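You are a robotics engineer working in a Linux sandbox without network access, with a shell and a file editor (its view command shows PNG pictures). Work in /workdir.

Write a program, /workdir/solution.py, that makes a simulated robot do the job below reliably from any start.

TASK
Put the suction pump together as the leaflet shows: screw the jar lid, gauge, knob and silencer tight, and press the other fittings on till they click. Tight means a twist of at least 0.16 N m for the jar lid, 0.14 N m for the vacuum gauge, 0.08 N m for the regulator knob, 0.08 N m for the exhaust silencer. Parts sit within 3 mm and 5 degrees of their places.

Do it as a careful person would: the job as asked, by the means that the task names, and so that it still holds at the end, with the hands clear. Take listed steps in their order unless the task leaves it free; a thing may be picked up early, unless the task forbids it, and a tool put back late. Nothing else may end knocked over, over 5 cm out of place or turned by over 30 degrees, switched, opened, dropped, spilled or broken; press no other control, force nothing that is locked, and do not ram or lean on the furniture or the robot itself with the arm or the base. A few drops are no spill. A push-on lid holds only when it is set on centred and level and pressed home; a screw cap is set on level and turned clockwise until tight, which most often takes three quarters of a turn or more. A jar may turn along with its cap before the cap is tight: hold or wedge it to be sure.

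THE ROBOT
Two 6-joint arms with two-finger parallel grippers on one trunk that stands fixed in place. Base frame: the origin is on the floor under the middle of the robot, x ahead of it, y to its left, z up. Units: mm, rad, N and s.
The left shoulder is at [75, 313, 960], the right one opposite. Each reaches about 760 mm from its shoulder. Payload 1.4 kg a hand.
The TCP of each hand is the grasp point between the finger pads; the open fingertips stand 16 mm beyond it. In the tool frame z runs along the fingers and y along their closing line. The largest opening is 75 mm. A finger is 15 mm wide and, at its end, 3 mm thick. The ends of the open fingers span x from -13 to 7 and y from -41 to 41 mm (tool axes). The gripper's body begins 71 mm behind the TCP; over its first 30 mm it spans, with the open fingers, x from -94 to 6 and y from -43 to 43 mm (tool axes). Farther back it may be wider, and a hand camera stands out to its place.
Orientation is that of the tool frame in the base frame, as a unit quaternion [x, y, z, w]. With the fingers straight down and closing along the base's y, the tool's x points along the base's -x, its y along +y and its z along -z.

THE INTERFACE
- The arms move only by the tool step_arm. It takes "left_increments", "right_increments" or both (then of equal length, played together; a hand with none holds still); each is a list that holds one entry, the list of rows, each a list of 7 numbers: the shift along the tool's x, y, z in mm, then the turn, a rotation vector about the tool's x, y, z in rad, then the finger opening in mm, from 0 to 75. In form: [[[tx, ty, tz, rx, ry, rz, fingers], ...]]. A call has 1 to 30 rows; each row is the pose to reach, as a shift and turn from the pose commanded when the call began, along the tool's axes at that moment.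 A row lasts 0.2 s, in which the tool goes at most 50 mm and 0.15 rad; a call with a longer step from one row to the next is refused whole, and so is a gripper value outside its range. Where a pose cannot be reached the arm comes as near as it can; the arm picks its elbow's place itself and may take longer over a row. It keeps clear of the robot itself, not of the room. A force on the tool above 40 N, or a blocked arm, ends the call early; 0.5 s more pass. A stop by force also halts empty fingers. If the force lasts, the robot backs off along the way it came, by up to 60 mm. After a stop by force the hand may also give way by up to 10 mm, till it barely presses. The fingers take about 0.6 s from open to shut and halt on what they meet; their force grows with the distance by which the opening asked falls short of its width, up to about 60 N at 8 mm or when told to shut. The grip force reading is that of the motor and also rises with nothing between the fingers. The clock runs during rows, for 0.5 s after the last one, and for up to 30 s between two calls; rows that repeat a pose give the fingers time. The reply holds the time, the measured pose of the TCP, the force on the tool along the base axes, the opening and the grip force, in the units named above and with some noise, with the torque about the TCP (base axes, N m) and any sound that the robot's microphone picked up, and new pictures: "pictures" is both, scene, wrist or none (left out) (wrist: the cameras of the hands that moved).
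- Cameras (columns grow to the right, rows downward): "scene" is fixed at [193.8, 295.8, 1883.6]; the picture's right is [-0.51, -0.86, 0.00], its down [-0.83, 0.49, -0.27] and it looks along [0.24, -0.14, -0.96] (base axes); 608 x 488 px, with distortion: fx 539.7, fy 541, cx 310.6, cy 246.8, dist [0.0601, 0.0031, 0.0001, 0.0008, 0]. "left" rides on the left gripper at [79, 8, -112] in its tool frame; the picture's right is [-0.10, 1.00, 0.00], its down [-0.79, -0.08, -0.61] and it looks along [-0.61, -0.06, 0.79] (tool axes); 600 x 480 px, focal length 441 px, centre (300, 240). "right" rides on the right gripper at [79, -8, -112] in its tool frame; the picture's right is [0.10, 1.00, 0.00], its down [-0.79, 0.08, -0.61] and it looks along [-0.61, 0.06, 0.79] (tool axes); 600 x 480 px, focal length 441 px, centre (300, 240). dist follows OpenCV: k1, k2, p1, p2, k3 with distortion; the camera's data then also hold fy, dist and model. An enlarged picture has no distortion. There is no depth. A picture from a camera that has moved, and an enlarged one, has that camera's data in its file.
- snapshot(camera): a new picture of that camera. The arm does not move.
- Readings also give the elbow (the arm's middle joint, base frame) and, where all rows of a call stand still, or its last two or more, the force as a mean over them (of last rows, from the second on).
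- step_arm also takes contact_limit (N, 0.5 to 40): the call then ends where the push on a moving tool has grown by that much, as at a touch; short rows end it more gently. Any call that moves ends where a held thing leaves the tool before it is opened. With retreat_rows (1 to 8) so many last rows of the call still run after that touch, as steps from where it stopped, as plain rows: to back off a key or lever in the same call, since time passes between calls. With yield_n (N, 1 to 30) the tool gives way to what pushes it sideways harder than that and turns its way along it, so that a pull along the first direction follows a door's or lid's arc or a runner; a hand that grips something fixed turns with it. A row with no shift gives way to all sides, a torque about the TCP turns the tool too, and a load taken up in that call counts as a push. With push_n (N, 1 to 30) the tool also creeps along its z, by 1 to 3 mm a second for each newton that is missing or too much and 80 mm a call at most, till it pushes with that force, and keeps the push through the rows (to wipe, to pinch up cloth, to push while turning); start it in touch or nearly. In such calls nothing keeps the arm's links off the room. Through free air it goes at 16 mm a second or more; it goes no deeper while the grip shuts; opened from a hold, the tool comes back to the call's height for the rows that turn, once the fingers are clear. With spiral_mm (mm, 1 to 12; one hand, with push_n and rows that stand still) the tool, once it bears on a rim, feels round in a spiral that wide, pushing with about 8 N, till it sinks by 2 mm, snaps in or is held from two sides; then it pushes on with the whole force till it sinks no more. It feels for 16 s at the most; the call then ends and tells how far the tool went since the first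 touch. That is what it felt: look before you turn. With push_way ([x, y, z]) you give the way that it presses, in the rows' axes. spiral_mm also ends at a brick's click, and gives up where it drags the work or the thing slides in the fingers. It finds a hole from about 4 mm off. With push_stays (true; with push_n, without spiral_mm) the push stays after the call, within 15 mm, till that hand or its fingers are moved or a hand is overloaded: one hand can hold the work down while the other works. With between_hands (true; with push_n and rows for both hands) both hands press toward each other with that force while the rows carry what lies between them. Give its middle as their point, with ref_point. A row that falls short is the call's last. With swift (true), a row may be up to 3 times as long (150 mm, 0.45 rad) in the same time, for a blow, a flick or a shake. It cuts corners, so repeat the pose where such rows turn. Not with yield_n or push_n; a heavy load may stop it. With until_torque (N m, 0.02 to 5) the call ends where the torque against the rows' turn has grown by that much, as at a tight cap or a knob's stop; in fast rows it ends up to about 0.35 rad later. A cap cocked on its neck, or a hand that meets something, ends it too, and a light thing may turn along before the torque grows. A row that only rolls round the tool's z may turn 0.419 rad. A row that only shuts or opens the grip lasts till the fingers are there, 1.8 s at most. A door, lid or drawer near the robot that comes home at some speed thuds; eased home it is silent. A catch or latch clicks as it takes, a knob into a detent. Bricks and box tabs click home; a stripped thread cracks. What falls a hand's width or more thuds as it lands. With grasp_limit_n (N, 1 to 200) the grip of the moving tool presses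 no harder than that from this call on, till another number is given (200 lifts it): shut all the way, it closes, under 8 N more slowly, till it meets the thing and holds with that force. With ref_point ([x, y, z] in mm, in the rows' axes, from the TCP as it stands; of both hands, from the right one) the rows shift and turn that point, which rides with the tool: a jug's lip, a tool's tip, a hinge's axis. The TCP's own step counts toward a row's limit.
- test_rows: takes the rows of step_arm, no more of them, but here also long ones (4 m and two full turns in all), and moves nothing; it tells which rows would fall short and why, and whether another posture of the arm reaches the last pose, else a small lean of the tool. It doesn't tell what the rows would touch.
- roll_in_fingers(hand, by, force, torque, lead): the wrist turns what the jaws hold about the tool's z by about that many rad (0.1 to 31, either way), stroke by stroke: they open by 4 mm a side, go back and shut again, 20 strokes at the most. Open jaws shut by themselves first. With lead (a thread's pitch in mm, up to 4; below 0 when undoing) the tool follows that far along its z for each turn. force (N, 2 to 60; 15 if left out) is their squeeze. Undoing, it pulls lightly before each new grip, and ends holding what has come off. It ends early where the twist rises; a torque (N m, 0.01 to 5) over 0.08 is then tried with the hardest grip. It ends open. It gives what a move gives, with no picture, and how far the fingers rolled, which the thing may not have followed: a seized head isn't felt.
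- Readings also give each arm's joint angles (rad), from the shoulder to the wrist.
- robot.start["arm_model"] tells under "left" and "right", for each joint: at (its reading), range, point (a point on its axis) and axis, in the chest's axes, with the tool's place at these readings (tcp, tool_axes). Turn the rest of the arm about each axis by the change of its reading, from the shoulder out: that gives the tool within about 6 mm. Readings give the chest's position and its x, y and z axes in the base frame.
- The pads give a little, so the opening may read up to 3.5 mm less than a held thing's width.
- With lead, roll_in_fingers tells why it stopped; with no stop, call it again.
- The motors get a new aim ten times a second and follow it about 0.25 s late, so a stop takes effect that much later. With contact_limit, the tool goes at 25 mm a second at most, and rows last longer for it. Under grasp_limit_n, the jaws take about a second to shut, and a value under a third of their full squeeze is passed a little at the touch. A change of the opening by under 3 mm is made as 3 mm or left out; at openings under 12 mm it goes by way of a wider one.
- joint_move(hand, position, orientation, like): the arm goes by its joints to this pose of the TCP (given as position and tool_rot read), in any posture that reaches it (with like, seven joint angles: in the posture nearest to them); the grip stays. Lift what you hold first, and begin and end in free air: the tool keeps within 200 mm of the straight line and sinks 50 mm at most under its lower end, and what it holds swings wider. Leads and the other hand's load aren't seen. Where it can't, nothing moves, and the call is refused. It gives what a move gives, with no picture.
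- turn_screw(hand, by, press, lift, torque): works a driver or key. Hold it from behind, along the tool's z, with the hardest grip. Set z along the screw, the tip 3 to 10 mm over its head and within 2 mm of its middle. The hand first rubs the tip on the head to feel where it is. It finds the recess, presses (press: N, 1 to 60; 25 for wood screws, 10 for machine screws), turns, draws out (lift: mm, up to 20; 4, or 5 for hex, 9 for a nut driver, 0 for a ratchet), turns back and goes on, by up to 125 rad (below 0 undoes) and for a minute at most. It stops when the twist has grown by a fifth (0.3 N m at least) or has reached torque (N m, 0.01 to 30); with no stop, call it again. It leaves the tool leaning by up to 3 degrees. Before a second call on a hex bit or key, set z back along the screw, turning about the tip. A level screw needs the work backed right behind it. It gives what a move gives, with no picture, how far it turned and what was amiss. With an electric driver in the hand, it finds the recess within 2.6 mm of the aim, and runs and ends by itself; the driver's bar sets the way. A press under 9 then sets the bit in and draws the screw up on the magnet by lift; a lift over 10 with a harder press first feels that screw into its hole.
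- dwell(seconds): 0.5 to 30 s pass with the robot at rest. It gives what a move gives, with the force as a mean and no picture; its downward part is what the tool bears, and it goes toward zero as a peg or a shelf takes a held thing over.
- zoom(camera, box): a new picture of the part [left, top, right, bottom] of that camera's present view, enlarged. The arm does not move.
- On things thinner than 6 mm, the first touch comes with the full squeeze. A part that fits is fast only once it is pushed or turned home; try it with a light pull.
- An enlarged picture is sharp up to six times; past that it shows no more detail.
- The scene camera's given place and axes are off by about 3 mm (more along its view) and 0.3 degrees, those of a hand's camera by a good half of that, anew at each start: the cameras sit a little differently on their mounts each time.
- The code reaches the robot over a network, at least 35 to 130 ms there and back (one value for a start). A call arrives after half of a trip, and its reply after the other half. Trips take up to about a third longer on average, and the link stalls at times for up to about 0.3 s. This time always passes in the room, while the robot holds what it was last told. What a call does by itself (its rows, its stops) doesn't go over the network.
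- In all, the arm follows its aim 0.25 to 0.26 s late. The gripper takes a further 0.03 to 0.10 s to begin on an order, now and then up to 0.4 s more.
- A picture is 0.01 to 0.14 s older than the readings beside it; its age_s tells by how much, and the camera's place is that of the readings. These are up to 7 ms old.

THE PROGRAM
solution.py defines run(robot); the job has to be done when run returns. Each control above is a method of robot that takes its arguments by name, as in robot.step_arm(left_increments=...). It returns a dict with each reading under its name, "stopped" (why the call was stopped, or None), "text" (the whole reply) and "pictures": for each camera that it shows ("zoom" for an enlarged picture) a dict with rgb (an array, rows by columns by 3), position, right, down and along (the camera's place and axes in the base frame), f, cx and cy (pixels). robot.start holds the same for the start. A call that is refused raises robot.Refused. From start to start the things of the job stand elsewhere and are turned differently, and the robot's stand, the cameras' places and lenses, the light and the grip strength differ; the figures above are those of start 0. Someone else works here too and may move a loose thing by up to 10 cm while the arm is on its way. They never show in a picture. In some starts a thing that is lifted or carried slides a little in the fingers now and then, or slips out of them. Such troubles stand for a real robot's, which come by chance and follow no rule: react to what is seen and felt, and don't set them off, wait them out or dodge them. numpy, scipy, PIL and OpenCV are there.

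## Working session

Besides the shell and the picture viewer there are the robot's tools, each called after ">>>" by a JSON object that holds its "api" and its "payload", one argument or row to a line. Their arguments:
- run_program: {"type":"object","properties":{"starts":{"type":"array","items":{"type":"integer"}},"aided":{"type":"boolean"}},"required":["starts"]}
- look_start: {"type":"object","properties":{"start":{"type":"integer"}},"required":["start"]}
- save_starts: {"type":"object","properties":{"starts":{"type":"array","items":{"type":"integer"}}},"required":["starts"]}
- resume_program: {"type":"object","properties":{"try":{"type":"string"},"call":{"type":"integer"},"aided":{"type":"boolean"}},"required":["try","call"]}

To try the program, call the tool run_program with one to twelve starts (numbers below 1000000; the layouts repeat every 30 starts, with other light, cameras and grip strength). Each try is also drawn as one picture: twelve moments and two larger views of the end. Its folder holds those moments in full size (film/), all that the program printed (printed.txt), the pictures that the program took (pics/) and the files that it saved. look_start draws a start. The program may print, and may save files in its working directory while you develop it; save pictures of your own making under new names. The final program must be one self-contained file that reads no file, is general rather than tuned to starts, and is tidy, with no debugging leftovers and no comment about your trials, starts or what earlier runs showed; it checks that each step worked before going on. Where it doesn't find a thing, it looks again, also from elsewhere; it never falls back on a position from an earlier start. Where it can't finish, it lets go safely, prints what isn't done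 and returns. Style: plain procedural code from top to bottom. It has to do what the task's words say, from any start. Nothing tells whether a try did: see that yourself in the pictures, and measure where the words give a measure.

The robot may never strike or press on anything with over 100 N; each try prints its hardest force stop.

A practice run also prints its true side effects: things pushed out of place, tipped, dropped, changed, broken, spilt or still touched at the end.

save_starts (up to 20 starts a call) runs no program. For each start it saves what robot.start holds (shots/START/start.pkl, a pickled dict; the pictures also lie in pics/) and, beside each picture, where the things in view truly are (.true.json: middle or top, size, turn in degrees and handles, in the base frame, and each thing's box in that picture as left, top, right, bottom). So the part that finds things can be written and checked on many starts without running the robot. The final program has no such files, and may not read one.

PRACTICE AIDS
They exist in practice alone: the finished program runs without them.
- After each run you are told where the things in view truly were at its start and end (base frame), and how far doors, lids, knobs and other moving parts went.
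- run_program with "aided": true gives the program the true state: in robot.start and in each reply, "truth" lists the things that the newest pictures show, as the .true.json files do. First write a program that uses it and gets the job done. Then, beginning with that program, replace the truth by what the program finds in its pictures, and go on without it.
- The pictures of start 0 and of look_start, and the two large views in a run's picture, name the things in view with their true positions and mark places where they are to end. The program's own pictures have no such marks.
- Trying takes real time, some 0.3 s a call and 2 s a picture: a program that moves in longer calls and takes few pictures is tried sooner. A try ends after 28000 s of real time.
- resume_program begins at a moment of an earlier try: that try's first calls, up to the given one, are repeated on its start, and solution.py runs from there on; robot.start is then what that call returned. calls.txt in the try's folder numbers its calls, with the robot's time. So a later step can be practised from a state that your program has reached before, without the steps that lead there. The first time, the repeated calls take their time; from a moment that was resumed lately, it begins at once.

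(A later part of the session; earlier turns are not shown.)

```bash
cd /workdir && cat src/f_plan.py
```

```text
# ---------------------------------------------------------------- how each part is held and where it goes

ANY, SQUARE, ACROSS = tuple(range(24)), (0, 6, 12, 18), (0, 12)
STEP = np.pi / 12
SHALLOWER = 3
# The ways of changing the grasp on a part, best first, with how often it passes from hand to hand.
CHANGES = {"hand over": 1, "set down": 0, "hand over twice": 2, "hand over thrice": 3}
LEANS = np.radians((-150, -130, -110, -90, -70, -50, -33, -22, -11, 0, 10, 20, 30, 40, 48, 55, 63, 75, 90, 110, 130, 150, 180))


def hold(at, width, sides=ANY, cost=0.0, slack=26):
    """A place for the pads by which a part can be fitted, with the azimuths (in steps) that suit it."""
    return {"frame": pose(None, at), "width": width, "sides": list(sides), "cost": cost, "final": True, "slack": slack}


def spare(at, width, sides=ANY, cost=0.0, rolled=False):
    """A hold that is only good for moving a part; rolled, the fingers close along its axis."""
    return {**hold(at, width, sides, cost), "frame": pose(rot_x(rolled * np.pi / 2), at), "final": False}


def job(way, on, at, entry, rest, holds, squeeze=30, stands=True):
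    """How a part is fitted, on what and where, and how far above that it first touches and comes to rest."""
    return {"way": way, "on": on, "at": np.array(at, float), "entry": entry, "rest": rest, "holds": holds, "squeeze": squeeze,
            "stands": stands}


JOBS = {
    "pump": job("tow", None, (0, 0, 0), 0, 0,
                [spare(np.add(at, 11 * UP), width, cost=4.5 - width / 4.5) for at, width in
                 ((HANDLE_SOCKETS[0], 18.4), (HANDLE_SOCKETS[1], 18.4), (FILTER_PORT, 21.4), (GAUGE_STUD, 12.2))]
                + [spare(np.add(HOLSTER_SOCKET, 18 * UP), 31.6)], 200),
    "jar": job("set", "pump", POCKET, 35, 0,
               [hold((0, 0, 70), 56, SQUARE), hold((0, 0, 95), 48, cost=1), spare((0, 0, 18), 56, SQUARE)], 25),
    "cage": job("set", "jar", (0, 0, 64), 36, 0,
                [hold((0, 0, 48), 24, slack=12), spare((0, 0, 10), 24), spare((0, 0, 22), 24), spare((0, 0, 36), 48)], 20),
    "ball": job("lay", "cage", (0, 0, 49), 1, 3, [hold((0, 0, 13), 14)], 15),
    "gasket": job("lay", "cage", (0, 0, 38), 10, 7, [hold((0, 0, 5.5), 47)], 5),
    "lid": job("screw", "jar", (0, 0, 89.6), 17.5, 4, [hold((0, 0, 15), 58), hold((0, 0, 22), 58, cost=1), spare((0, 0, 6), 58)]),
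    "silencer": job("screw", "pump", SILENCER_STUD, 11.5, 4,
                    [hold((0, 0, 30), 25), hold((0, 0, 21), 25, cost=0.5), hold((0, 0, 37), 25, cost=1.5), spare((0, 0, 4), 22),
                     spare((0, 0, 20), 40, ACROSS, 1.5, rolled=True)]),
    "knob": job("screw", "pump", KNOB_STUD, 11.5, 8,
                [hold((0, 0, 21), 28), hold((0, 0, 26), 28, cost=1.5), spare((0, 0, 3), 19.4), spare((0, 0, 16), 28)]),
    "gauge": job("screw", "pump", GAUGE_STUD, 11.5, 3,
                 [hold((0, 0, 22), 43.6), hold((0, 0, 27), 43.6, cost=1.5), spare((0, 0, 2), 22.8), spare((0, 0, 17), 43.6)]),
    "elbow": job("press", "lid", (0, -20.3, 26.3), 13.5, 8,
                 [hold((0, 0, 17), 14, (5, 6, 7, 17, 18, 19)), hold((0, 0, 23), 14, (5, 6, 7, 17, 18, 19), 1),
                  hold((0, -6.5, 19), 27, ACROSS, 1), spare((0, 0, 2), 14), spare((0, 0, 13), 26, ACROSS, 1, rolled=True),
                  spare((0, -16, 19), 8.5, cost=1, rolled=True)]),
    "filter": job("press", "pump", FILTER_PORT, 12.2, 8,
                  [hold((0, 0, 42.5), 10.8), hold((0, 0, 22), 44, cost=0.3), spare((0, 0, 3), 11.8)], stands=False),
    "holster": job("set", "pump", HOLSTER_SOCKET, 24.7, 0,
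                   [hold((0, 0, 72), 23.6), hold((0, 0, 82), 23.6, cost=0.5), spare((0, 0, 14), 23.6), spare((0, 0, 36), 23.6)]),
    "pipe": job("press", "pump", (-46.3, 0, DECK + 32), 14, 8,
                [hold((27, 0, 41.3), 11.8, ACROSS), spare((-24, 0, 41.3), 11.8, ACROSS), spare((-41.5, 0, 10), 15.4),
                 spare((41.5, 0, 10), 18)]
                + [spare((x, 0, 41.3), 11.8, ACROSS, 0.5, rolled=True) for x in (-24, 24)]),
    "wand": job("set", "holster", (0, 0, 4), 81, 7,
                [hold((0, 0, 109), 14.8), spare((0, 0, 80), 14.8), spare((0, 0, 45), 6.6, cost=1.5)], stands=False),
    "handle": job("press", "pump", (45.15, 59.9, DECK), 15.1, 9,
                  [hold((0, 0, 57), 17.4, ACROSS)] + [spare((x, 0, z), 15.8) for x in (-42, 42) for z in (23, 38)]
                  + [spare((x, 0, 58), 14, ACROSS, 0.5, rolled=True) for x in (-23, 23)], stands=False),
}


def seat_poses(name):
    """The poses, alike by symmetry, in which a part may be put on."""
    base = pose_of(JOBS[name]["on"]) @ pose(None, JOBS[name]["at"])
    period = STEP if JOBS[name]["way"] == "screw" else KINDS[name]["period"] or STEP
    return base @ pose(rot_z(np.arange(0, 6.28, period)))


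def grasps_of(name):
    """Tool poses in a part's frame, by hold, lean and azimuth."""
    R = rot_z(STEP * np.arange(24)) @ rot_y(-LEANS)[:, None] @ DOWN
    return np.array([place["frame"] @ pose(R, -R @ PAD) for place in JOBS[name]["holds"]])


def grasp_on(name):
    """The tool's pose in the frame of the part that it holds."""
    return inverse(world["things"][name]["pose"])


def padded(balls):
    """The balls, with a margin round all but those of the fingers."""
    return balls + np.where(balls[..., 3:] > 12, (0, 0, 0, 4), 0)


def grasp_costs(name):
    """What each grasp costs in itself; infinite where it doesn't suit or the hand would meet the part."""
    grasps = grasps_of(name)
    costs = np.full(grasps.shape[:3], np.inf)
    for k, place in enumerate(JOBS[name]["holds"]):
        balls = carried(grasps[k][:, place["sides"]], padded(hand_balls(place["width"] + 3)))
        costs[k][:, place["sides"]] = np.where(gap_to(balls, name, np.eye(4), 2) > -1, place["cost"], np.inf)
    return costs


def backed(T, distance=40):
    return T @ pose(None, (0, 0, -distance))


def pose_costs(hand, T, width, without, leeway=0):
    """What it costs to have the tool at each pose and to back out of it; infinite where it can't, even with some leeway."""
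    q = joints_at(hand, T)
    room = np.minimum(joint_room(hand, q), joint_room(hand, joints_at(hand, backed(T)))) + leeway / 80
    low = carried(T, BODY_BALLS)
    usable = (room > 0) & ((low[..., 2] - low[..., 3]).min(-1) > TABLE_Z + 3)
    costs = np.full(room.shape, np.inf)
    if usable.any():
        T, q, balls = T[usable], q[usable], hand_balls(width + 10)
        at, behind = arm_balls(hand, q, balls), carried(backed(T), balls)
        shut = carried(T, hand_balls(width)[balls[:, 2] > 5])
        grown = np.concatenate([shut, padded(at)], -2)
        beside = np.minimum(clearance(at + (0, 0, 9, 0), without, 14), clearance(behind, without, 14)) + leeway
        downward = np.arccos(np.clip(-T[:, 2, 2], -1, 1))
        cost = (downward ** 2 + 0.4 * (q[:, 4] - np.pi / 2) ** 2 + 0.08 * q[:, 5] ** 2 + 0.05 / (room[usable] + 0.03)
                + 6 / np.maximum(beside, 1))
        costs[usable] = np.where((clearance(grown, without, 2) > -1.5 - leeway) & (beside > 2) & (trunk_gap(behind) > 3), cost, np.inf)
    return costs


def lifting_costs(hand, T, rise, leeway=0):
    """Nothing where the tool can go straight up from each pose, else infinite."""
    return np.where(joint_room(hand, joints_at(hand, shifted(T, rise * UP))) > -leeway / 80, 0, np.inf)


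def stroke_lengths(costs):
    """For each azimuth, how many steps the tool can turn clockwise from there."""
    free = np.stack([np.roll(costs, k, -1) < np.inf for k in range(13)])
    return np.maximum(np.cumprod(free, 0).sum(0) - 1, 0)


def hardest_push(hand, q):
    """The downward force at which the soft joints give so far that the arm counts as blocked."""
    effects = np.nan_to_num(jacobian(hand, q, PAD))
    return 0.67 / (np.linalg.norm((effects[..., 3:, :] * effects[..., 2:3, :] / 1000 / STIFFNESS).sum(-1), axis=-1) + 1e-9)


def blindness(hand, name, T):
    """For each tool pose at a part's seat, what it costs if the camera is below the seat, straight over it or behind a thing."""
    above = shifted(T, (JOBS[name]["entry"] + 5) * UP)
    sight = carried(above, np.c_[np.linspace(mount(hand)[:3, 3], PAD, 14)[:-3], np.zeros(11)])
    lower = sight[..., 0, 2] < seat_poses(name)[0][2, 3] + JOBS[name]["entry"] + 5
    plumb = unit(sight[..., 0, :3] - sight[..., -1, :3])[..., 2] > 0.975
    return 4 * lower + plumb + 1.5 * (clearance(sight, [name], 1) < 0)


def fitting_costs(hand, name, T, width, leeway=0):
    """What it costs to fit a part with the tool at poses that are listed by azimuth along the last axis."""
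    work = JOBS[name]
    lowest = shifted(T, 3 * UP) if work["way"] == "lay" else T
    costs = pose_costs(hand, lowest, width, [name], leeway) + lifting_costs(hand, T, work["entry"] + 24, leeway)
    costs += blindness(hand, name, T)
    if work["way"] == "screw":
        costs[stroke_lengths(costs) < 1] = np.inf
    if work["way"] == "press":
        costs += ((38 if name == "pipe" else 34) / hardest_push(hand, joints_at(hand, T))) ** 10
    return costs


def seat_costs(hand, name, leeway=0):
    """What it costs to fit a part with each grasp."""
    grasps, seats = grasps_of(name), seat_poses(name)
    costs = np.full(grasps.shape[:3], np.inf)
    for k, place in enumerate(JOBS[name]["holds"]):
        if place["final"]:
            costs[k] = fitting_costs(hand, name, seats[0] @ grasps[k], place["width"], leeway)
    if name == "ball":
        return np.full(costs.shape, costs.min())
    return np.min([np.roll(costs, k, -1) for k in range(0, 24, 24 // len(seats))], 0) + grasp_costs(name)


def pick_costs(hand, name, T, leeway=0):
    """What it costs to pick a part at pose T up with each grasp, which may be a little shallower if need be."""
    grasps, costs = grasps_of(name), grasp_costs(name)
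    for k, place in enumerate(JOBS[name]["holds"]):
        suits = costs[k] < np.inf
        tools = backed(T @ grasps[k][suits], SHALLOWER)
        costs[k][suits] += pose_costs(hand, tools, place["width"], [name], leeway) + lifting_costs(hand, tools, 50, leeway)
    return costs


def all_seats_in_reach():
    """Whether every part can be fitted in its turn, even with the pump a little farther off and the elbow on the far side."""
    things = dict(world["things"])
    put("pump", shifted(pose_of("pump"), (8, 0, 0)))
    reached = True
    for name in PARTS:
        reached = reached and any(seat_costs(hand, name).min() < 9 for hand in HANDS)
        put(name, min(seat_poses(name), key=lambda T: T[0, 1]))
    world["things"] = things
    return reached


def plan_towing():
    """The hand, grasp and way, if there are any, for pulling the pump nearer so that it swings into no tray."""
    T, skin, options = pose_of("pump"), part_balls("pump", np.eye(4)), []
    tools = T @ grasps_of("pump")
    for hand in HANDS:
        costs = pick_costs(hand, "pump", T) - 8 * tools[..., 0, 2]
        for index in cheapest(np.where(costs == costs.min(-1, keepdims=True), costs, np.inf), 40):
            point, way = apply(tools[index], PAD), -45 * unit(tools[index][:3, 2] * (1, 1, 0))
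            lever = (point - apply(T, PUMP_BALANCE)) * (1, 1, 0)
            swung = pose(rot_z(np.cross(lever, way)[2] / (60 ** 2 + lever @ lever)), point + way) @ shifted(T, -point)
            gaps = np.min([gap_to(carried(np.array([shifted(T, way), swung]), skin), tray, pose_of(tray), 35) for tray in TRAYS], 0)
            if way[0] < -25 and gaps.max() > 3:
                options.append((costs[index] - gaps.min() / 8 + 3 * length(difference(swung, T)[3:]), hand, index, way))
    return min(options, key=lambda option: option[0], default=(0,))[1:]


def cheapest(costs, count):
    """The indices of the least finite costs, best first."""
    order = np.argsort(costs, axis=None)[:count]
    return [np.unravel_index(k, costs.shape) for k in order if costs.flat[k] < np.inf]


def best_seat(hand, name):
    """Which of a held part's seat poses suits the arm best, or None."""
    held, width = world["things"][name]["pose"], arms[hand]["opening"]
    if name == "ball":
        grasps = grasps_of(name)[0]
        for index in cheapest(fitting_costs(hand, name, seat_poses(name)[0] @ grasps, width), 1):
            R = grasps[index][:3, :3].T
            put(name, pose(R, apply(held, SHAPES[name]["middle"]) - R @ SHAPES[name]["middle"]), hand)
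            return 0
    costs = fitting_costs(hand, name, seat_poses(name) @ inverse(held), width, 2)
    return costs.argmin() if arms[hand]["hold"]["final"] and costs.min() < np.inf else None


def plan_tamping(name, opening):
    """The hand and grasp that suit best for pressing on a part that is on its seat."""
    grasps = grasps_of(name)[0]
    tools = shifted(pose_of(name) @ grasps, 3 * UP)
    costs = [fitting_costs(hand, name, tools, opening) + np.nan_to_num(np.abs(joints_at(hand, tools) - true_joints(hand))).max(-1)
             for hand in HANDS]
    for k, *index in cheapest(np.array(costs), 1):
        return HANDS[k], grasps[tuple(index)]
    raise Setback("no hand can press it down")


def plan_strokes(name):
    """The hand, the grasp and the angle of the longest easy stroke for screwing a started part down."""
    tools, width = pose_of(name) @ grasps_of(name)[0], JOBS[name]["holds"][0]["width"]
    costs = np.array([pose_costs(hand, tools, min(width + 8, 65), [name]) for hand in HANDS]) + grasp_costs(name)[0]
    worst = np.maximum.accumulate([np.roll(costs, k, -1) for k in range(13)])[1:]
    for steps, k, *index in cheapest(worst + 30 / np.arange(1, 13)[:, None, None, None], 1):
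        return HANDS[k], (0, *index), STEP * (steps + 1)
    raise Setback("no hand can turn it")


# ---------------------------------------------------------------- changing the grasp


def ways_to_rest(name, grasp):
    """The turns in which a held part can lie or stand, the one in which the tool comes most steeply first."""
    rests = KINDS[name]["rests"][0 if JOBS[name]["stands"] else 1:]
    spins = rot_z(np.arange(0, 6.28, KINDS[name]["period"] or STEP))
    rests = [min(R @ spins, key=lambda R: R[2] @ grasp[:3, 2]) for R in rests]
    return sorted(rests, key=lambda R: R[2] @ grasp[:3, 2])


def plan_setting_down(hand, name, grasp, width, R, seats=None):
    """A free pose in which a hand can set a part down, tilted by R, and from which it can go to its seats; or None."""
    places = world["random"].uniform((180, -450, 0), (680, 600, 0), (2500, 3))
    places = places[work_area(places, -30)]
    places[:, 2] = floor_height(places)
    reach = np.linalg.norm((SHAPES[name]["corners"] - SHAPES[name]["middle"]) @ R[:2].T, axis=1).max()
    around = places[:, None] + np.vstack([circle(reach + 14, 16), circle(reach / 2, 6)])
    free = (((floor_height(around) == places[:, 2:]) & work_area(around, 0)).all(1) & (places[:, 2] < TABLE_Z + 10)
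            & (clearance(np.concatenate([around + 7 * UP, 0 * around[..., :1]], -1), [name], 7) > 6))
    if not free.any():
        return None
    T = np.array([resting_pose(name, rot_z(world["random"].uniform(0, 2 * np.pi)) @ R, place) for place in places[free]])
    costs = pose_costs(hand, T @ grasp, width, [name]) + lifting_costs(hand, T @ grasp, 40) + np.abs(T[:, 1, 3]) / 150
    costs += (~work_area(places[free, None] - np.outer((60, 80, 100), (1, 0, 0)), 0)).sum(1)
    options = []
    for index in cheapest(costs, 30):
        onward = min((pick_costs(each, name, T[index]) + seats[each]).min() for each in HANDS) if seats else 0
        if onward < np.inf:
            options.append((costs[index] + onward, T[index]))
        if len(options) == 4:
            break
    return min(options, key=lambda option: option[0], default=(0, None))[1]


def room_beside(name, grasp, width, costs):
    """Adds to the costs of a second hand's grasps what the nearness of the first hand costs."""
    first = carried(grasp, np.vstack([hand_balls(width), hand_balls(width + 10)[:2 * len(FINGER_BALLS)]]))
    grasps, costs = grasps_of(name), costs.copy()
    for k, place in enumerate(JOBS[name]["holds"]):
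        costs[k][grasps[k][..., :3, 2] @ grasp[:3, 2] > 0.3] = np.inf
        usable = costs[k] < np.inf
        if usable.any():
            balls = hand_balls(place["width"] + 14)
            balls[:, 3] *= 1.4
            gaps = gap_between(carried(grasps[k][usable], balls), first)
            costs[k][usable] += np.where(gaps > 2.5, 15 / np.maximum(gaps, 1), np.inf)
    return costs


def plan_meeting(hand, grasp, second):
    """A pose in the air at which both hands reach a part with their grasps, or None."""
    random = world["random"]
    T = pose(Rotation.from_quat(random.normal(size=(6000, 4))).as_matrix(), random.uniform((300, -120, 880), (520, 120, 1150), (6000, 3)))
    tools = {hand: T @ grasp, OTHER[hand]: T @ second}
    q = {each: joints_at(each, tools[each]) for each in HANDS}
    room = np.min([joint_room(each, joints_at(each, backed(tools[each], distance))) for each in HANDS for distance in (0, 45)], 0)
    for index in cheapest(np.where(room > 0.04, T[:, 2, 3] / 1500 - np.minimum(room, 0.25), np.inf), 40):
        balls = [arm_balls(each, q[each][index], BODY_BALLS) for each in HANDS]
        gaps = [min(clearance(own), trunk_gap(own), gap_between(own[:10], other)) for own, other in (balls, balls[::-1])]
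        if min(gaps) > 35 and clearance(np.c_[T[index][None, :3, 3], 50]) > 40:
            return T[index]
    return None


def plan_handing_over(hand, name, grasp, width, seats, passes):
    """The other hand's grasp and the part's pose for the first of the passes after which it can be fitted; or None."""
    costs = seats[OTHER[hand]] if passes == 1 else grasp_costs(name) + world["random"].uniform(0, 1, seats[hand].shape)
    if seats[OTHER[hand] if passes % 2 else hand].min() == np.inf:
        return None
    for index in cheapest(room_beside(name, grasp, width, costs), 8 if passes < 3 else 4):
        second, place = grasps_of(name)[index], JOBS[name]["holds"][index[0]]
        if passes == 1 or plan_handing_over(OTHER[hand], name, second, place["width"], seats, passes - 1):
            T = plan_meeting(hand, grasp, second)
            if T is not None:
                return index, T
    return None


def plan_change(way, hand, name, grasp, width, seats):
    """The other hand's grasp (None to set the part down) and the part's pose for one way of changing grasps, or None."""
    if CHANGES[way]:
        return plan_handing_over(hand, name, grasp, width, seats, CHANGES[way])
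    for R in ways_to_rest(name, grasp)[:2]:
        T = plan_setting_down(hand, name, grasp, width, R, seats) if R[2] @ grasp[:3, 2] < -0.2 else None
        if T is not None:
            return None, T
    return None


def choose_grasp(name, leeway=0):
    """The hand and grasp with which to pick a part up: one that also fits it, or else one that can be changed."""
    seats = {hand: seat_costs(hand, name, leeway / 3) for hand in HANDS}
    picks = np.array([pick_costs(hand, name, pose_of(name), leeway) for hand in HANDS])
    direct = picks + [seats[hand] for hand in HANDS]
    easiest = min(seats[hand].min() for hand in HANDS)
    if direct.min() > picks.min() + easiest + 4:
        picks += world["random"].uniform(0, 1, picks.shape)
        for way in CHANGES:
            for k, *index in cheapest(np.where(picks == picks.min(-1, keepdims=True), picks, np.inf), 40 if CHANGES[way] else 6):
                index = tuple(index)
                if plan_change(way, HANDS[k], name, grasps_of(name)[index], JOBS[name]["holds"][index[0]]["width"], seats):
                    return HANDS[k], index, way
    for k, *index in cheapest(direct, 1):
        return HANDS[k], tuple(index), None
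    for k, *index in cheapest(picks + easiest, 1):
        return HANDS[k], tuple(index), "set down"
    if leeway < 5:
        return choose_grasp(name, leeway + 2.5)
    lose(name)
    raise Setback("no grasp suits it")
```

```bash
cd /workdir && cat src/g_hands.py
```

```text
# ---------------------------------------------------------------- looking closely

IN_HAND = (1, 0.3, 1, 0.006, 0.008, 0.006)
SLID = (8, 0.5, 8, 0.03, 0.3, 0.03)
OFFERED = (5, 5, 5, 0.02, 0.02, 0.02)
UNTOUCHED = (3.5, 3.5, 0.3, 0.004, 0.004, 0.06)
SEATED = (1, 1, 3, 0.02, 0.02, 0.05)
TURNING = (0.7, 0.7, 0.7, 0.005, 0.005, 0.2)


def anchors():
    """The things whose places are sure, with how far each may still be off."""
    return {**dict.fromkeys(LANDMARKS, SETTLED), **dict.fromkeys(world["fitted"], FIXED)}


def refit(name, view):
    """Fits a held part to a view where it was, or as having slid or swung in the fingers if that is clearly better."""
    was, pivot = pose_of(name), pose_of(parent_of(name)) @ pose(None, PAD)
    near = best_of(name, [was], [view], IN_HAND, MEDIUM)
    trials = [(max(near + 0.08, KINDS[name]["proof"] - 0.05), world["things"][name])]
    for angle in [0] if name == "ball" else np.linspace(-0.6, 0.6, 7):
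        share = best_of(name, [pivot @ pose(rot_y(angle)) @ inverse(pivot) @ was], [view], SLID, WIDE)
        slip = difference(pose_of(name) @ inverse(was) @ pivot, pivot)
        trials.append((share - length(slip * (0.006, 0.006, 0.006, 0.45, 0.45, 0.45)), world["things"][name]))
    world["things"][name] = max(trials, key=lambda trial: trial[0])[1]


def doubt(name):
    """Calls for a search for a thing that doesn't show, unless one has just borne its place out."""
    place = middle_of(name)
    if length(world["doubted"].get(name, 0) - place) > 8:
        world["doubted"][name] = world["lost"][name] = place
        raise Setback(f"the {name} doesn't show where it was")


def look(hand):
    """Takes a picture, and corrects by it the pose of the arm and of what it holds."""
    view = snap(hand)
    if held_by(hand):
        refit(held_by(hand), view)
    pump = pose_of("pump")
    support = fit([view], anchors(), SCATTERED)
    shares, counts = np.array([support[name] for name in ["pump"] + world["fitted"]]).T
    if counts.sum() > 100 and shares @ counts < 0.2 * counts.sum():
        put("pump", pump)
        doubt("pump")
    arms[hand]["error"] = view["error"]
    return view


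def look_round(place, distances=(260, 380)):
    """Pictures of whatever is at a place from several sides, by the hand that is busy or else the nearer one."""
    hand, views = min(HANDS, key=lambda each: 0 if held_by(each) else length(shoulder(each) - place)), []
    column = np.array([[(*place[:2], floor_height(place) + height, 5)] for height in range(30, 220, 10)])
    point = column[np.argmax(clearance(column) > 0), 0, :3]
    clear_away(OTHER[hand])
    for _ in range(4):
        look_from_elsewhere(hand, point, views, None if held_by(hand) else 75, distances)
    return views


def settle(views, moved):
    """Fits views to the pump and the trays, finding anew any that isn't where it was. Returns whether the pump shows well."""
    for name, (share, count) in fit(copies(views), dict.fromkeys(LANDMARKS, FIXED)).items():
        if name == moved or (count > 100 and share < 0.7 * KINDS[name]["proof"]):
            poses = [T for T in guesses(name, views)[:3]
                     if name == "pump" or length(difference(T, pose_of(name)) * (1, 1, 1, 0, 0, 100)) < 150]
            best_of(name, [pose_of(name)] + poses, views, STANDING, WIDEST)
    share, count = fit(views, anchors())["pump"]
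    return share * count > KINDS["pump"]["proof"] * max(count, 300)


def find_again(name, views):
    """Searches views for a lost part, first at its seat. Returns whether it was found."""
    work, seat = JOBS[name], seat_poses(name)[0]
    put(name, seat)
    near = best_views(views, middle_of(name), 4)
    poses = [shifted(seat, work[height] * UP) for height in ("rest", "entry")]
    if len(near) > 1 and best_of(name, poses, near, TUMBLED, WIDE[1:]) > KINDS[name]["proof"] + 0.08:
        if name == "gasket" and length(offset_of(name) * (1, 1, 0.4)) < 4:
            put(name, seat)
            pass_to(name, work["on"])
        if length(offset_of(name)[:2]) < 15:
            return True
    find_fallen(name, views)
    return name in world["things"]


def turns_up(name, views):
    pump_shows = settle(views, name)
    return find_again(name, views) if name in PARTS else pump_shows


def search(name):
    """Looks for a thing round the place where it was last and then all over the table, each time also round a likely spot."""
    if name in PARTS:
        world["things"].pop(name, None)
    views, world["unseen top"] = [], TABLE_Z + (100 if name in PARTS else 190)
    try:
        for where in ("last place", "likely spot", "everywhere", "likely spot"):
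            if where == "everywhere":
                for hand in HANDS:
                    clear_away(OTHER[hand])
                    views += scan(hand)
            elif name in world["lost"]:
                views += look_round(world["lost"].pop(name))
            else:
                continue
            if views and turns_up(name, views):
                return
    finally:
        world["unseen top"] = TABLE_Z - 60


# ---------------------------------------------------------------- fine moves

LANDING = np.array([0.002, 0.004, 0.004, 0.003, 0.003, 0.003])


def trim(hand, goal, point, weights):
    """Brings the tool nearer to a goal pose with as few joints as will do, while friction holds the others."""
    arm, offset, stuck = arms[hand], pose(None, apply(inverse(goal), point)), np.zeros(6)
    weights = np.array(weights)
    for _ in range(4):
        here, before = tool_pose(arm), arm["q"]
        miss = weights * difference(goal @ offset, here @ offset)
        effects = weights[:, None] * jacobian(hand, true_joints(hand), offset[:3, 3])
        options = [(miss @ miss - 0.6, None)]
        for count in (1, 2, 3, 4):
            for joints in map(list, combinations(range(6), count)):
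                step = np.zeros(6)
                step[joints] = np.linalg.lstsq(effects[:, joints], miss, rcond=None)[0]
                options.append((((effects @ step - miss) ** 2).sum() + ((effects * LANDING)[:, joints] ** 2).sum() / 2, step))
        step = min(options, key=lambda option: option[0])[1]
        if step is None:
            return
        lead = np.sign(step) * (1 + 0.25 * np.maximum(stuck * np.sign(step), 0))
        drive(hand, [holding(hand, before + step, lead)] * 2)
        stuck += np.sign(step) * (np.abs(arm["q"] - before) < 0.4 * np.abs(step))


def bear(hand, force):
    """Makes the arm, where it is, push down with a force."""
    arm = arms[hand]
    arm["push"] = -force * UP
    goal = holding(hand, arm["q"])
    drive(hand, np.vstack([np.linspace(arm["command"], goal, 4)[1:], goal]))


def clear_away(hand):
    if length(true_joints(hand) - PARKED) > 0.3:
        travel(hand, PARKED, rest=0)


# ---------------------------------------------------------------- taking and letting go


def roomy_opening(T, name, width, slack):
    """The widest useful opening at which the fingers keep clear of other things."""
    openings = np.minimum(width + np.linspace(slack, 10, 4), 75)
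    balls = np.array([carried(T, hand_balls(opening)) for opening in openings])
    gaps = clearance(balls + (0, 0, 9, 0), [name], 5) + clearance(balls, [name], 0)
    return float(openings[np.argmax(gaps + openings / 12)])


def approach(hand, name, index):
    """Brings the open hand to just short of a grasp, and looks."""
    goal, place = pose_of(name) @ grasps_of(name)[index], JOBS[name]["holds"][index[0]]
    slack = 14 if parent_of(name) in HANDS else place["slack"]
    travel(hand, joints_at(hand, backed(goal)), roomy_opening(goal, name, place["width"], slack))
    return look(hand)


def take(hand, name, index):
    """Closes a hand, which has approached a part, on it; a little farther back if the fingers catch more than that."""
    arm, grasp, place = arms[hand], grasps_of(name)[index], JOBS[name]["holds"][index[0]]
    goal, wide = pose_of(name) @ grasp, arm["grip"]
    goal = backed(goal, np.clip(-0.5 - clearance(carried(goal, hand_balls(wide)), [name]), 0, SHALLOWER))
    glide(hand, [backed(goal, 30), goal])
    if length(difference(goal, tool_pose(arm))[:3]) > 12:
        raise Setback("something is in the hand's way")
    for back in (0, 2, 4):
        if back:
            set_grip(hand, wide)
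        trim(hand, backed(goal, back), apply(goal, PAD), (0.6, 0.6, 1.2 if name == "ball" else 0.6, 20, 20, 20))
        held = inverse(tool_pose(arm)) @ pose_of(name)
        set_grip(hand, 0, JOBS[name]["squeeze"])
        if arm["opening"] < place["width"] + 2.4:
            break
    if not -5 < arm["opening"] - place["width"] < 2.4:
        raise Setback(f"the fingers closed to {arm['opening']:.0f} mm, which isn't its width")
    centre = apply(held, place["frame"][:3, 3])
    squared = pose(swing(held[:3, :3] @ grasp[:3, 1], np.array([0, 1.0, 0])), centre * (1, 0, 1))
    put(name, squared @ shifted(held, -centre), hand)
    arm["hold"] = place


def withdraw(hand):
    """Backs the hand off, or lifts it if it holds something, as far as it gains room by that."""
    T = tool_pose(arms[hand])
    ways = np.array([shifted(T, way * UP) if held_by(hand) else backed(T, way) for way in (60, 50, 40, 30, 15)])
    ways = ways[joint_room(hand, joints_at(hand, ways)) > -0.02]
    if len(ways):
        glide(hand, [ways[np.rint(arm_clearance(hand, joints_at(hand, ways)) / 4).argmax()]], 16, rest=2)


def let_go(hand, name, slack=20):
    set_grip(hand, roomy_opening(tool_pose(arms[hand]), name, arms[hand]["opening"] + 2, slack))
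    withdraw(hand)


def offset_of(name):
    """Where a part is in relation to its seat."""
    return pose_of(name)[:3, 3] - seat_poses(name)[0][:3, 3]


def leave_on_seat(hand, name, T):
    """Lets go of a part that is in its seat, turned about as pose T is."""
    seat = min(seat_poses(name), key=lambda seat: length(difference(seat, T)[3:]))
    put(name, shifted(seat, -46 * UP if name == "ball" else 0))
    pass_to(name, JOBS[name]["on"])
    world["lost"].pop(name, None)
    let_go(hand, name)


def lift(hand, height):
    """Lifts a held part by a height, and clear of its seat if it is in there; one that holds fast there is left."""
    name, T = held_by(hand), tool_pose(arms[hand])
    seated = length(offset_of(name)[:2]) < 15
    height = max(height, seated * (JOBS[name]["entry"] + 16 - offset_of(name)[2]))
    glide(hand, [shifted(T, height * UP)], rest=2)
    if seated and tool_pose(arms[hand])[2, 3] - T[2, 3] < 0.4 * height:
        bear(hand, 0)
        leave_on_seat(hand, name, pose_of(name))
        raise Setback("it holds fast in its seat")


def tray_comes_along(hand, name, T):
    """Whether a picture shows that a tray has risen with the part that was lifted from pose T."""
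    tray = min(TRAYS, key=lambda tray: length(middle_of(tray) - T[:3, 3]))
    view, resting = snap(hand), pose_of(tray)
    stayed = best_of(tray, [resting], [view], OFFERED, MEDIUM)
    risen = best_of(tray, [pose_of(name) @ inverse(T) @ resting], [view], OFFERED, MEDIUM)
    put(tray, resting)
    return risen > stayed


def check_place(name, view):
    """Corrects a loose part's pose by a view: by a little, or by more if that is clearly better."""
    was, place = pose_of(name), middle_of(name)
    far, T = best_of(name, [was], [view], RESTING, WIDE[1:]), pose_of(name)
    near = best_of(name, [was], [view], UNTOUCHED, SCATTERED)
    if max(near, far) < 0.7 * KINDS[name]["proof"]:
        put(name, was)
        doubt(name)
    elif far > near + 0.06:
        put(name, T)
    if length(middle_of(name) - place) > 8:
        raise Setback("it has shifted")
    world["doubted"].pop(name, None)


def pick(name):
    """Picks a loose part up, after a last look at it."""
    hand, index, world["change"] = choose_grasp(name)
    clear_away(OTHER[hand])
    check_place(name, approach(hand, name, index))
    take(hand, name, index)
    T = pose_of(name)
    lift(hand, 45)
    if pose_of(name)[2, 3] - T[2, 3] < 38 and tray_comes_along(hand, name, T):
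        glide(hand, [T @ grasp_on(name)], 8)
        put(name, T)
        let_go(hand, name)
        raise Setback("it has jammed in its tray")


def bring(hand, name, T):
    """Carries a part to pose T and looks at it there; what doesn't show in the fingers as it should is laid aside."""
    travel(hand, joints_at(hand, T @ grasp_on(name)))
    share, count = fit([look(hand)], {name: FIXED}, (1,), steady=True)[name]
    if count > 20 and share < 0.06:
        lay_aside(hand, name)
        lose(name)
        raise Setback("it doesn't show in the fingers")


def hand_over(hand, name, index, T):
    """Holds a part out at pose T, where the other hand takes it with a grasp."""
    bring(hand, name, T)
    view = approach(OTHER[hand], name, index)
    held = dict(world["things"][name])
    best_of(name, [pose_of(name)], [view], OFFERED, WIDE)
    try:
        take(OTHER[hand], name, index)
    except Setback:
        world["things"][name] = held
        raise
    let_go(hand, name, 10)


def set_down(hand, name, T):
    """Sets a held part down at pose T."""
    travel(hand, joints_at(hand, shifted(T, 35 * UP) @ grasp_on(name)))
    look(hand)
    goal = T @ grasp_on(name)
    glide(hand, [shifted(goal, 8 * UP)], rest=0)
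    glide(hand, [shifted(goal, -2 * UP)], 4)
    put(name, resting_pose(name, T[:3, :3], middle_of(name)))
    let_go(hand, name)


def change_grasp(hand, name):
    """Passes a part that can't be fitted as it is held to the other hand, or stands it where it can be taken anew."""
    seats = {each: seat_costs(each, name) for each in HANDS}
    for way in sorted(CHANGES, key=lambda way: way != world["change"]):
        plan = plan_change(way, hand, name, grasp_on(name), arms[hand]["hold"]["width"], seats)
        if plan:
            world["change"] = None
            index, T = plan
            return set_down(hand, name, T) if index is None else hand_over(hand, name, index, T)
    lay_aside(hand, name)


def lay_aside(hand, name):
    """Lays a held part on a free place: so that it rests there, or else with the hand coming straight down."""
    grasp = grasp_on(name)
    for R in ways_to_rest(name, grasp) + [DOWN @ grasp[:3, :3].T]:
        T = plan_setting_down(hand, name, grasp, arms[hand]["opening"], R)
        if T is not None:
            return set_down(hand, name, T)
    raise Setback("there is no free place for it")


def tow_pump(hand, index, way):
    """Pulls the pump a little nearer by one of its sockets or studs."""
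    clear_away(OTHER[hand])
    approach(hand, "pump", index)
    T = pose_of("pump")
    take(hand, "pump", index)
    put("pump", T)
    world["lost"]["pump"] = middle_of("pump")
    begun, hinges, _ = chain(hand, true_joints(hand))
    arms[hand]["push"] = 20 * unit(hinges[3] - begun[:3, 3])
    glide(hand, [shifted(tool_pose(arms[hand]), 1.15 * way)], 3)
    bear(hand, 0)
    put("pump", shifted(T, (forward(hand, true_joints(hand)) - begun)[:3, 3] * (1, 1, 0)))
    let_go(hand, "pump")


# ---------------------------------------------------------------- putting on

# The growth of torque (N m) that means tight, and the squeeze times width (N mm) that makes the pads slip at about twice that.
TIGHT, TWIST = 0.3, 1250


def tool_over(name, seat, height, yaw=0.0):
    return shifted(seat_poses(name)[seat], height * UP) @ pose(rot_z(yaw)) @ grasp_on(name)


def clicked():
    return "snap" in world["heard"]


def lower(hand, name, seat, height, aside, pace):
    """Lets a held part down to a height over its seat, with a little twist to and fro if a sliding fit sticks."""
    glide(hand, [shifted(tool_over(name, seat, height), aside)], pace)
    if JOBS[name]["way"] == "set" and offset_of(name)[2] > height + 8:
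        glide(hand, [shifted(tool_over(name, seat, height, yaw), aside) for yaw in (0.07, -0.07, 0)], 5)


def lead_in(hand, name, seat, aside):
    """Holds a part just over its seat, looks, and lets it down gently. Returns whether it went in."""
    way, entry, rest = (JOBS[name][key] for key in ("way", "entry", "rest"))
    glide(hand, [tool_over(name, seat, entry + 16), tool_over(name, seat, entry + 5)], rest=2)
    look(hand)
    keyed = KINDS[name]["period"] and way != "screw"
    goal = shifted(tool_over(name, seat, entry + 5), aside)
    trim(hand, goal, pose_of(name)[:3, 3], (1.3, 1.3, 0.2, 35, 35, 55 if keyed else 1))
    if way == "set":
        lower(hand, name, seat, entry - 16, aside, 4)
        if offset_of(name)[2] > entry - 5:
            return False
    lower(hand, name, seat, rest - 4, aside, 7 if way == "set" else 4)
    return length(offset_of(name)[:2]) < 8 and offset_of(name)[2] < max(entry + 1, rest + 2)


def push_down(hand, forces, done):
    """Pushes down harder and harder, until that is done or the arm no longer bears up."""
    for force in np.unique(np.minimum(forces, hardest_push(hand, true_joints(hand)))):
        bear(hand, force)
        if done() or not 0.5 * force - 5 < arms[hand]["force"][2] < 33:
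            break
    bear(hand, 0)


def press_home(hand, name):
    """Pushes a held part down till it clicks or is at the bottom of its seat. Returns whether it went home."""
    if JOBS[name]["way"] == "set":
        push_down(hand, (11, 19, 28), lambda: offset_of(name)[2] < 1)
        return abs(offset_of(name)[2]) < 4
    if not clicked():
        set_grip(hand, 0)
        push_down(hand, (7, 14, 20, 25, 30, 34, 38), clicked)
    return clicked()


def tamp(name):
    """Presses a ring that lies on its seat home with the tips of half-open fingers. Returns the hand that did so."""
    hand, grasp = plan_tamping(name, 36)
    clear_away(OTHER[hand])
    travel(hand, joints_at(hand, shifted(pose_of(name) @ grasp, 26 * UP)), 36)
    look(hand)
    T = pose_of(name) @ grasp
    trim(hand, shifted(T, 22 * UP), apply(T, PAD), (0.8, 0.8, 0.2, 10, 10, 1))
    glide(hand, [shifted(T, 3 * UP)], 4)
    for force in (12, 20, 28, 0):
        bear(hand, min(force, hardest_push(hand, true_joints(hand))))
    withdraw(hand)
    return hand


def turn(hand, name, T, angles, pace, rest=0, **options):
    """Takes the tool round a part's seat, through angles counted clockwise from pose T. Returns whether torque stopped it."""
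    centre = pose(None, seat_poses(name)[0][:3, 3])
    poses = centre @ pose(rot_z(-angles)) @ inverse(centre) @ T
    return drive(hand, commands_along(hand, joints_at(hand, poses), pace, rest), **options)


def grip_anew(hand, name):
    """Opens the fingers so that a part in its seat can right itself, and closes them again."""
    T = pose_of(name)
    set_grip(hand, min(arms[hand]["opening"] + 8, 75))
    set_grip(hand, 0, JOBS[name]["squeeze"])
    put(name, pose(swing(T[:3, 2], UP) @ T[:3, :3], T[:3, 3]))
    pass_to(name, hand)


def start_thread(hand, name, seat):
    """Turns a part on to its thread under a light push. Returns whether it then withstands a light pull."""
    arm, T = arms[hand], shifted(tool_over(name, seat, 0), offset_of(name))
    costs = pose_costs(hand, seat_poses(name) @ grasp_on(name), arm["opening"], [name], 2)
    arm["push"] = -4 * UP
    turn(hand, name, T, np.linspace(0.05, STEP * np.clip(stroke_lengths(costs)[seat], 1, 3), 8), 25, until_torque=TIGHT)
    arm["push"] = 0 * UP
    if JOBS[name]["on"] == "pump":
        T = tool_pose(arm)
        glide(hand, [shifted(T, 9 * UP)], 5)
        if tool_pose(arm)[2, 3] - T[2, 3] > 5:
            return False
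    bear(hand, 0)
    return True


def insert(hand, name, seat):
    """Lets a part into its seat and presses it home or starts its thread; if that fails, again a little to the side."""
    way = JOBS[name]["way"]
    for k in range(5):
        aside = rot_z(2.4 * k) @ (np.sqrt(max(k - 1, 0)), 0, 0)
        if lead_in(hand, name, seat, aside) or clicked():
            if way == "screw" and k > 0 and offset_of(name)[2] < JOBS[name]["rest"] + 2:
                grip_anew(hand, name)
            if name == "wand" and offset_of(name)[2] < 9:
                return trim(hand, tool_over(name, seat, 2), pose_of(name)[:3, 3], (1, 1, 0.5, 50, 50, 1))
            if way == "lay" or (start_thread(hand, name, seat) if way == "screw" else press_home(hand, name)):
                return
        if way == "screw" or k == 4:
            lift(hand, 22)
    world["change"] = "hand over"
    raise Setback("it doesn't go in")


def put_on(hand, name, seat):
    """Brings a held part to its seat, puts it in and lets it go. One that has clicked or dropped in counts as put on."""
    work = JOBS[name]
    bring(hand, name, shifted(seat_poses(name)[seat], (work["entry"] + 22) * UP))
    world["heard"] = ""
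    try:
        insert(hand, name, seat)
    except Setback:
        if not clicked() and (held_by(hand) or work["way"] in ("screw", "press")):
            raise
    leave_on_seat(hand, name, seat_poses(name)[seat])


def swivel(name, angle):
    """Turns a part that swivels on its seat clockwise by an angle."""
    hand, (place, lean, side), _ = plan_strokes(name)
    clear_away(OTHER[hand])
    approach(hand, name, (place, lean, side - 1))
    T = pose_of(name) @ grasps_of(name)[place, lean, side - 1]
    glide(hand, [backed(T, 30), T])
    trim(hand, T, apply(T, PAD), (0.8, 0.8, 0.4, 20, 20, 20))
    set_grip(hand, 0, JOBS[name]["squeeze"])
    turn(hand, name, tool_pose(arms[hand]), np.array([angle]), 8, rest=2)
    let_go(hand, name)


def tighten(name):
    """Screws a started part down stroke by stroke, until two strokes running end at the torque of a tight thread."""
    hand, index, angle = plan_strokes(name)
    arm, width = arms[hand], JOBS[name]["holds"][0]["width"]
    clear_away(OTHER[hand])
    approach(hand, name, index)
    T, wide, stops = shifted(pose_of(name), 2.5 * UP) @ grasps_of(name)[index], min(width + 18, 75), 0
    glide(hand, [backed(T, 30), T])
    for _ in range(int(9 * 2 * np.pi / angle)):
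        set_grip(hand, 0, TWIST / width)
        if abs(arm["opening"] - width) > 5:
            lose(name)
            raise Setback("it has come off its thread")
        stopped = turn(hand, name, T, np.linspace(0.05, angle, 30), 25 if stops else 42, until_torque=TIGHT)
        stops = stops + 1 if stopped else 0
        if stops == 2:
            let_go(hand, name)
            return hand
        set_grip(hand, wide)
        reached = angle / 2 - wrapped(heading(tool_pose(arm) @ inverse(T)) + angle / 2)
        turn(hand, name, T, np.linspace(reached, 0, 30), 70, rest=1, swift=True)
    lose(name)
    raise Setback("it doesn't get tight")
```

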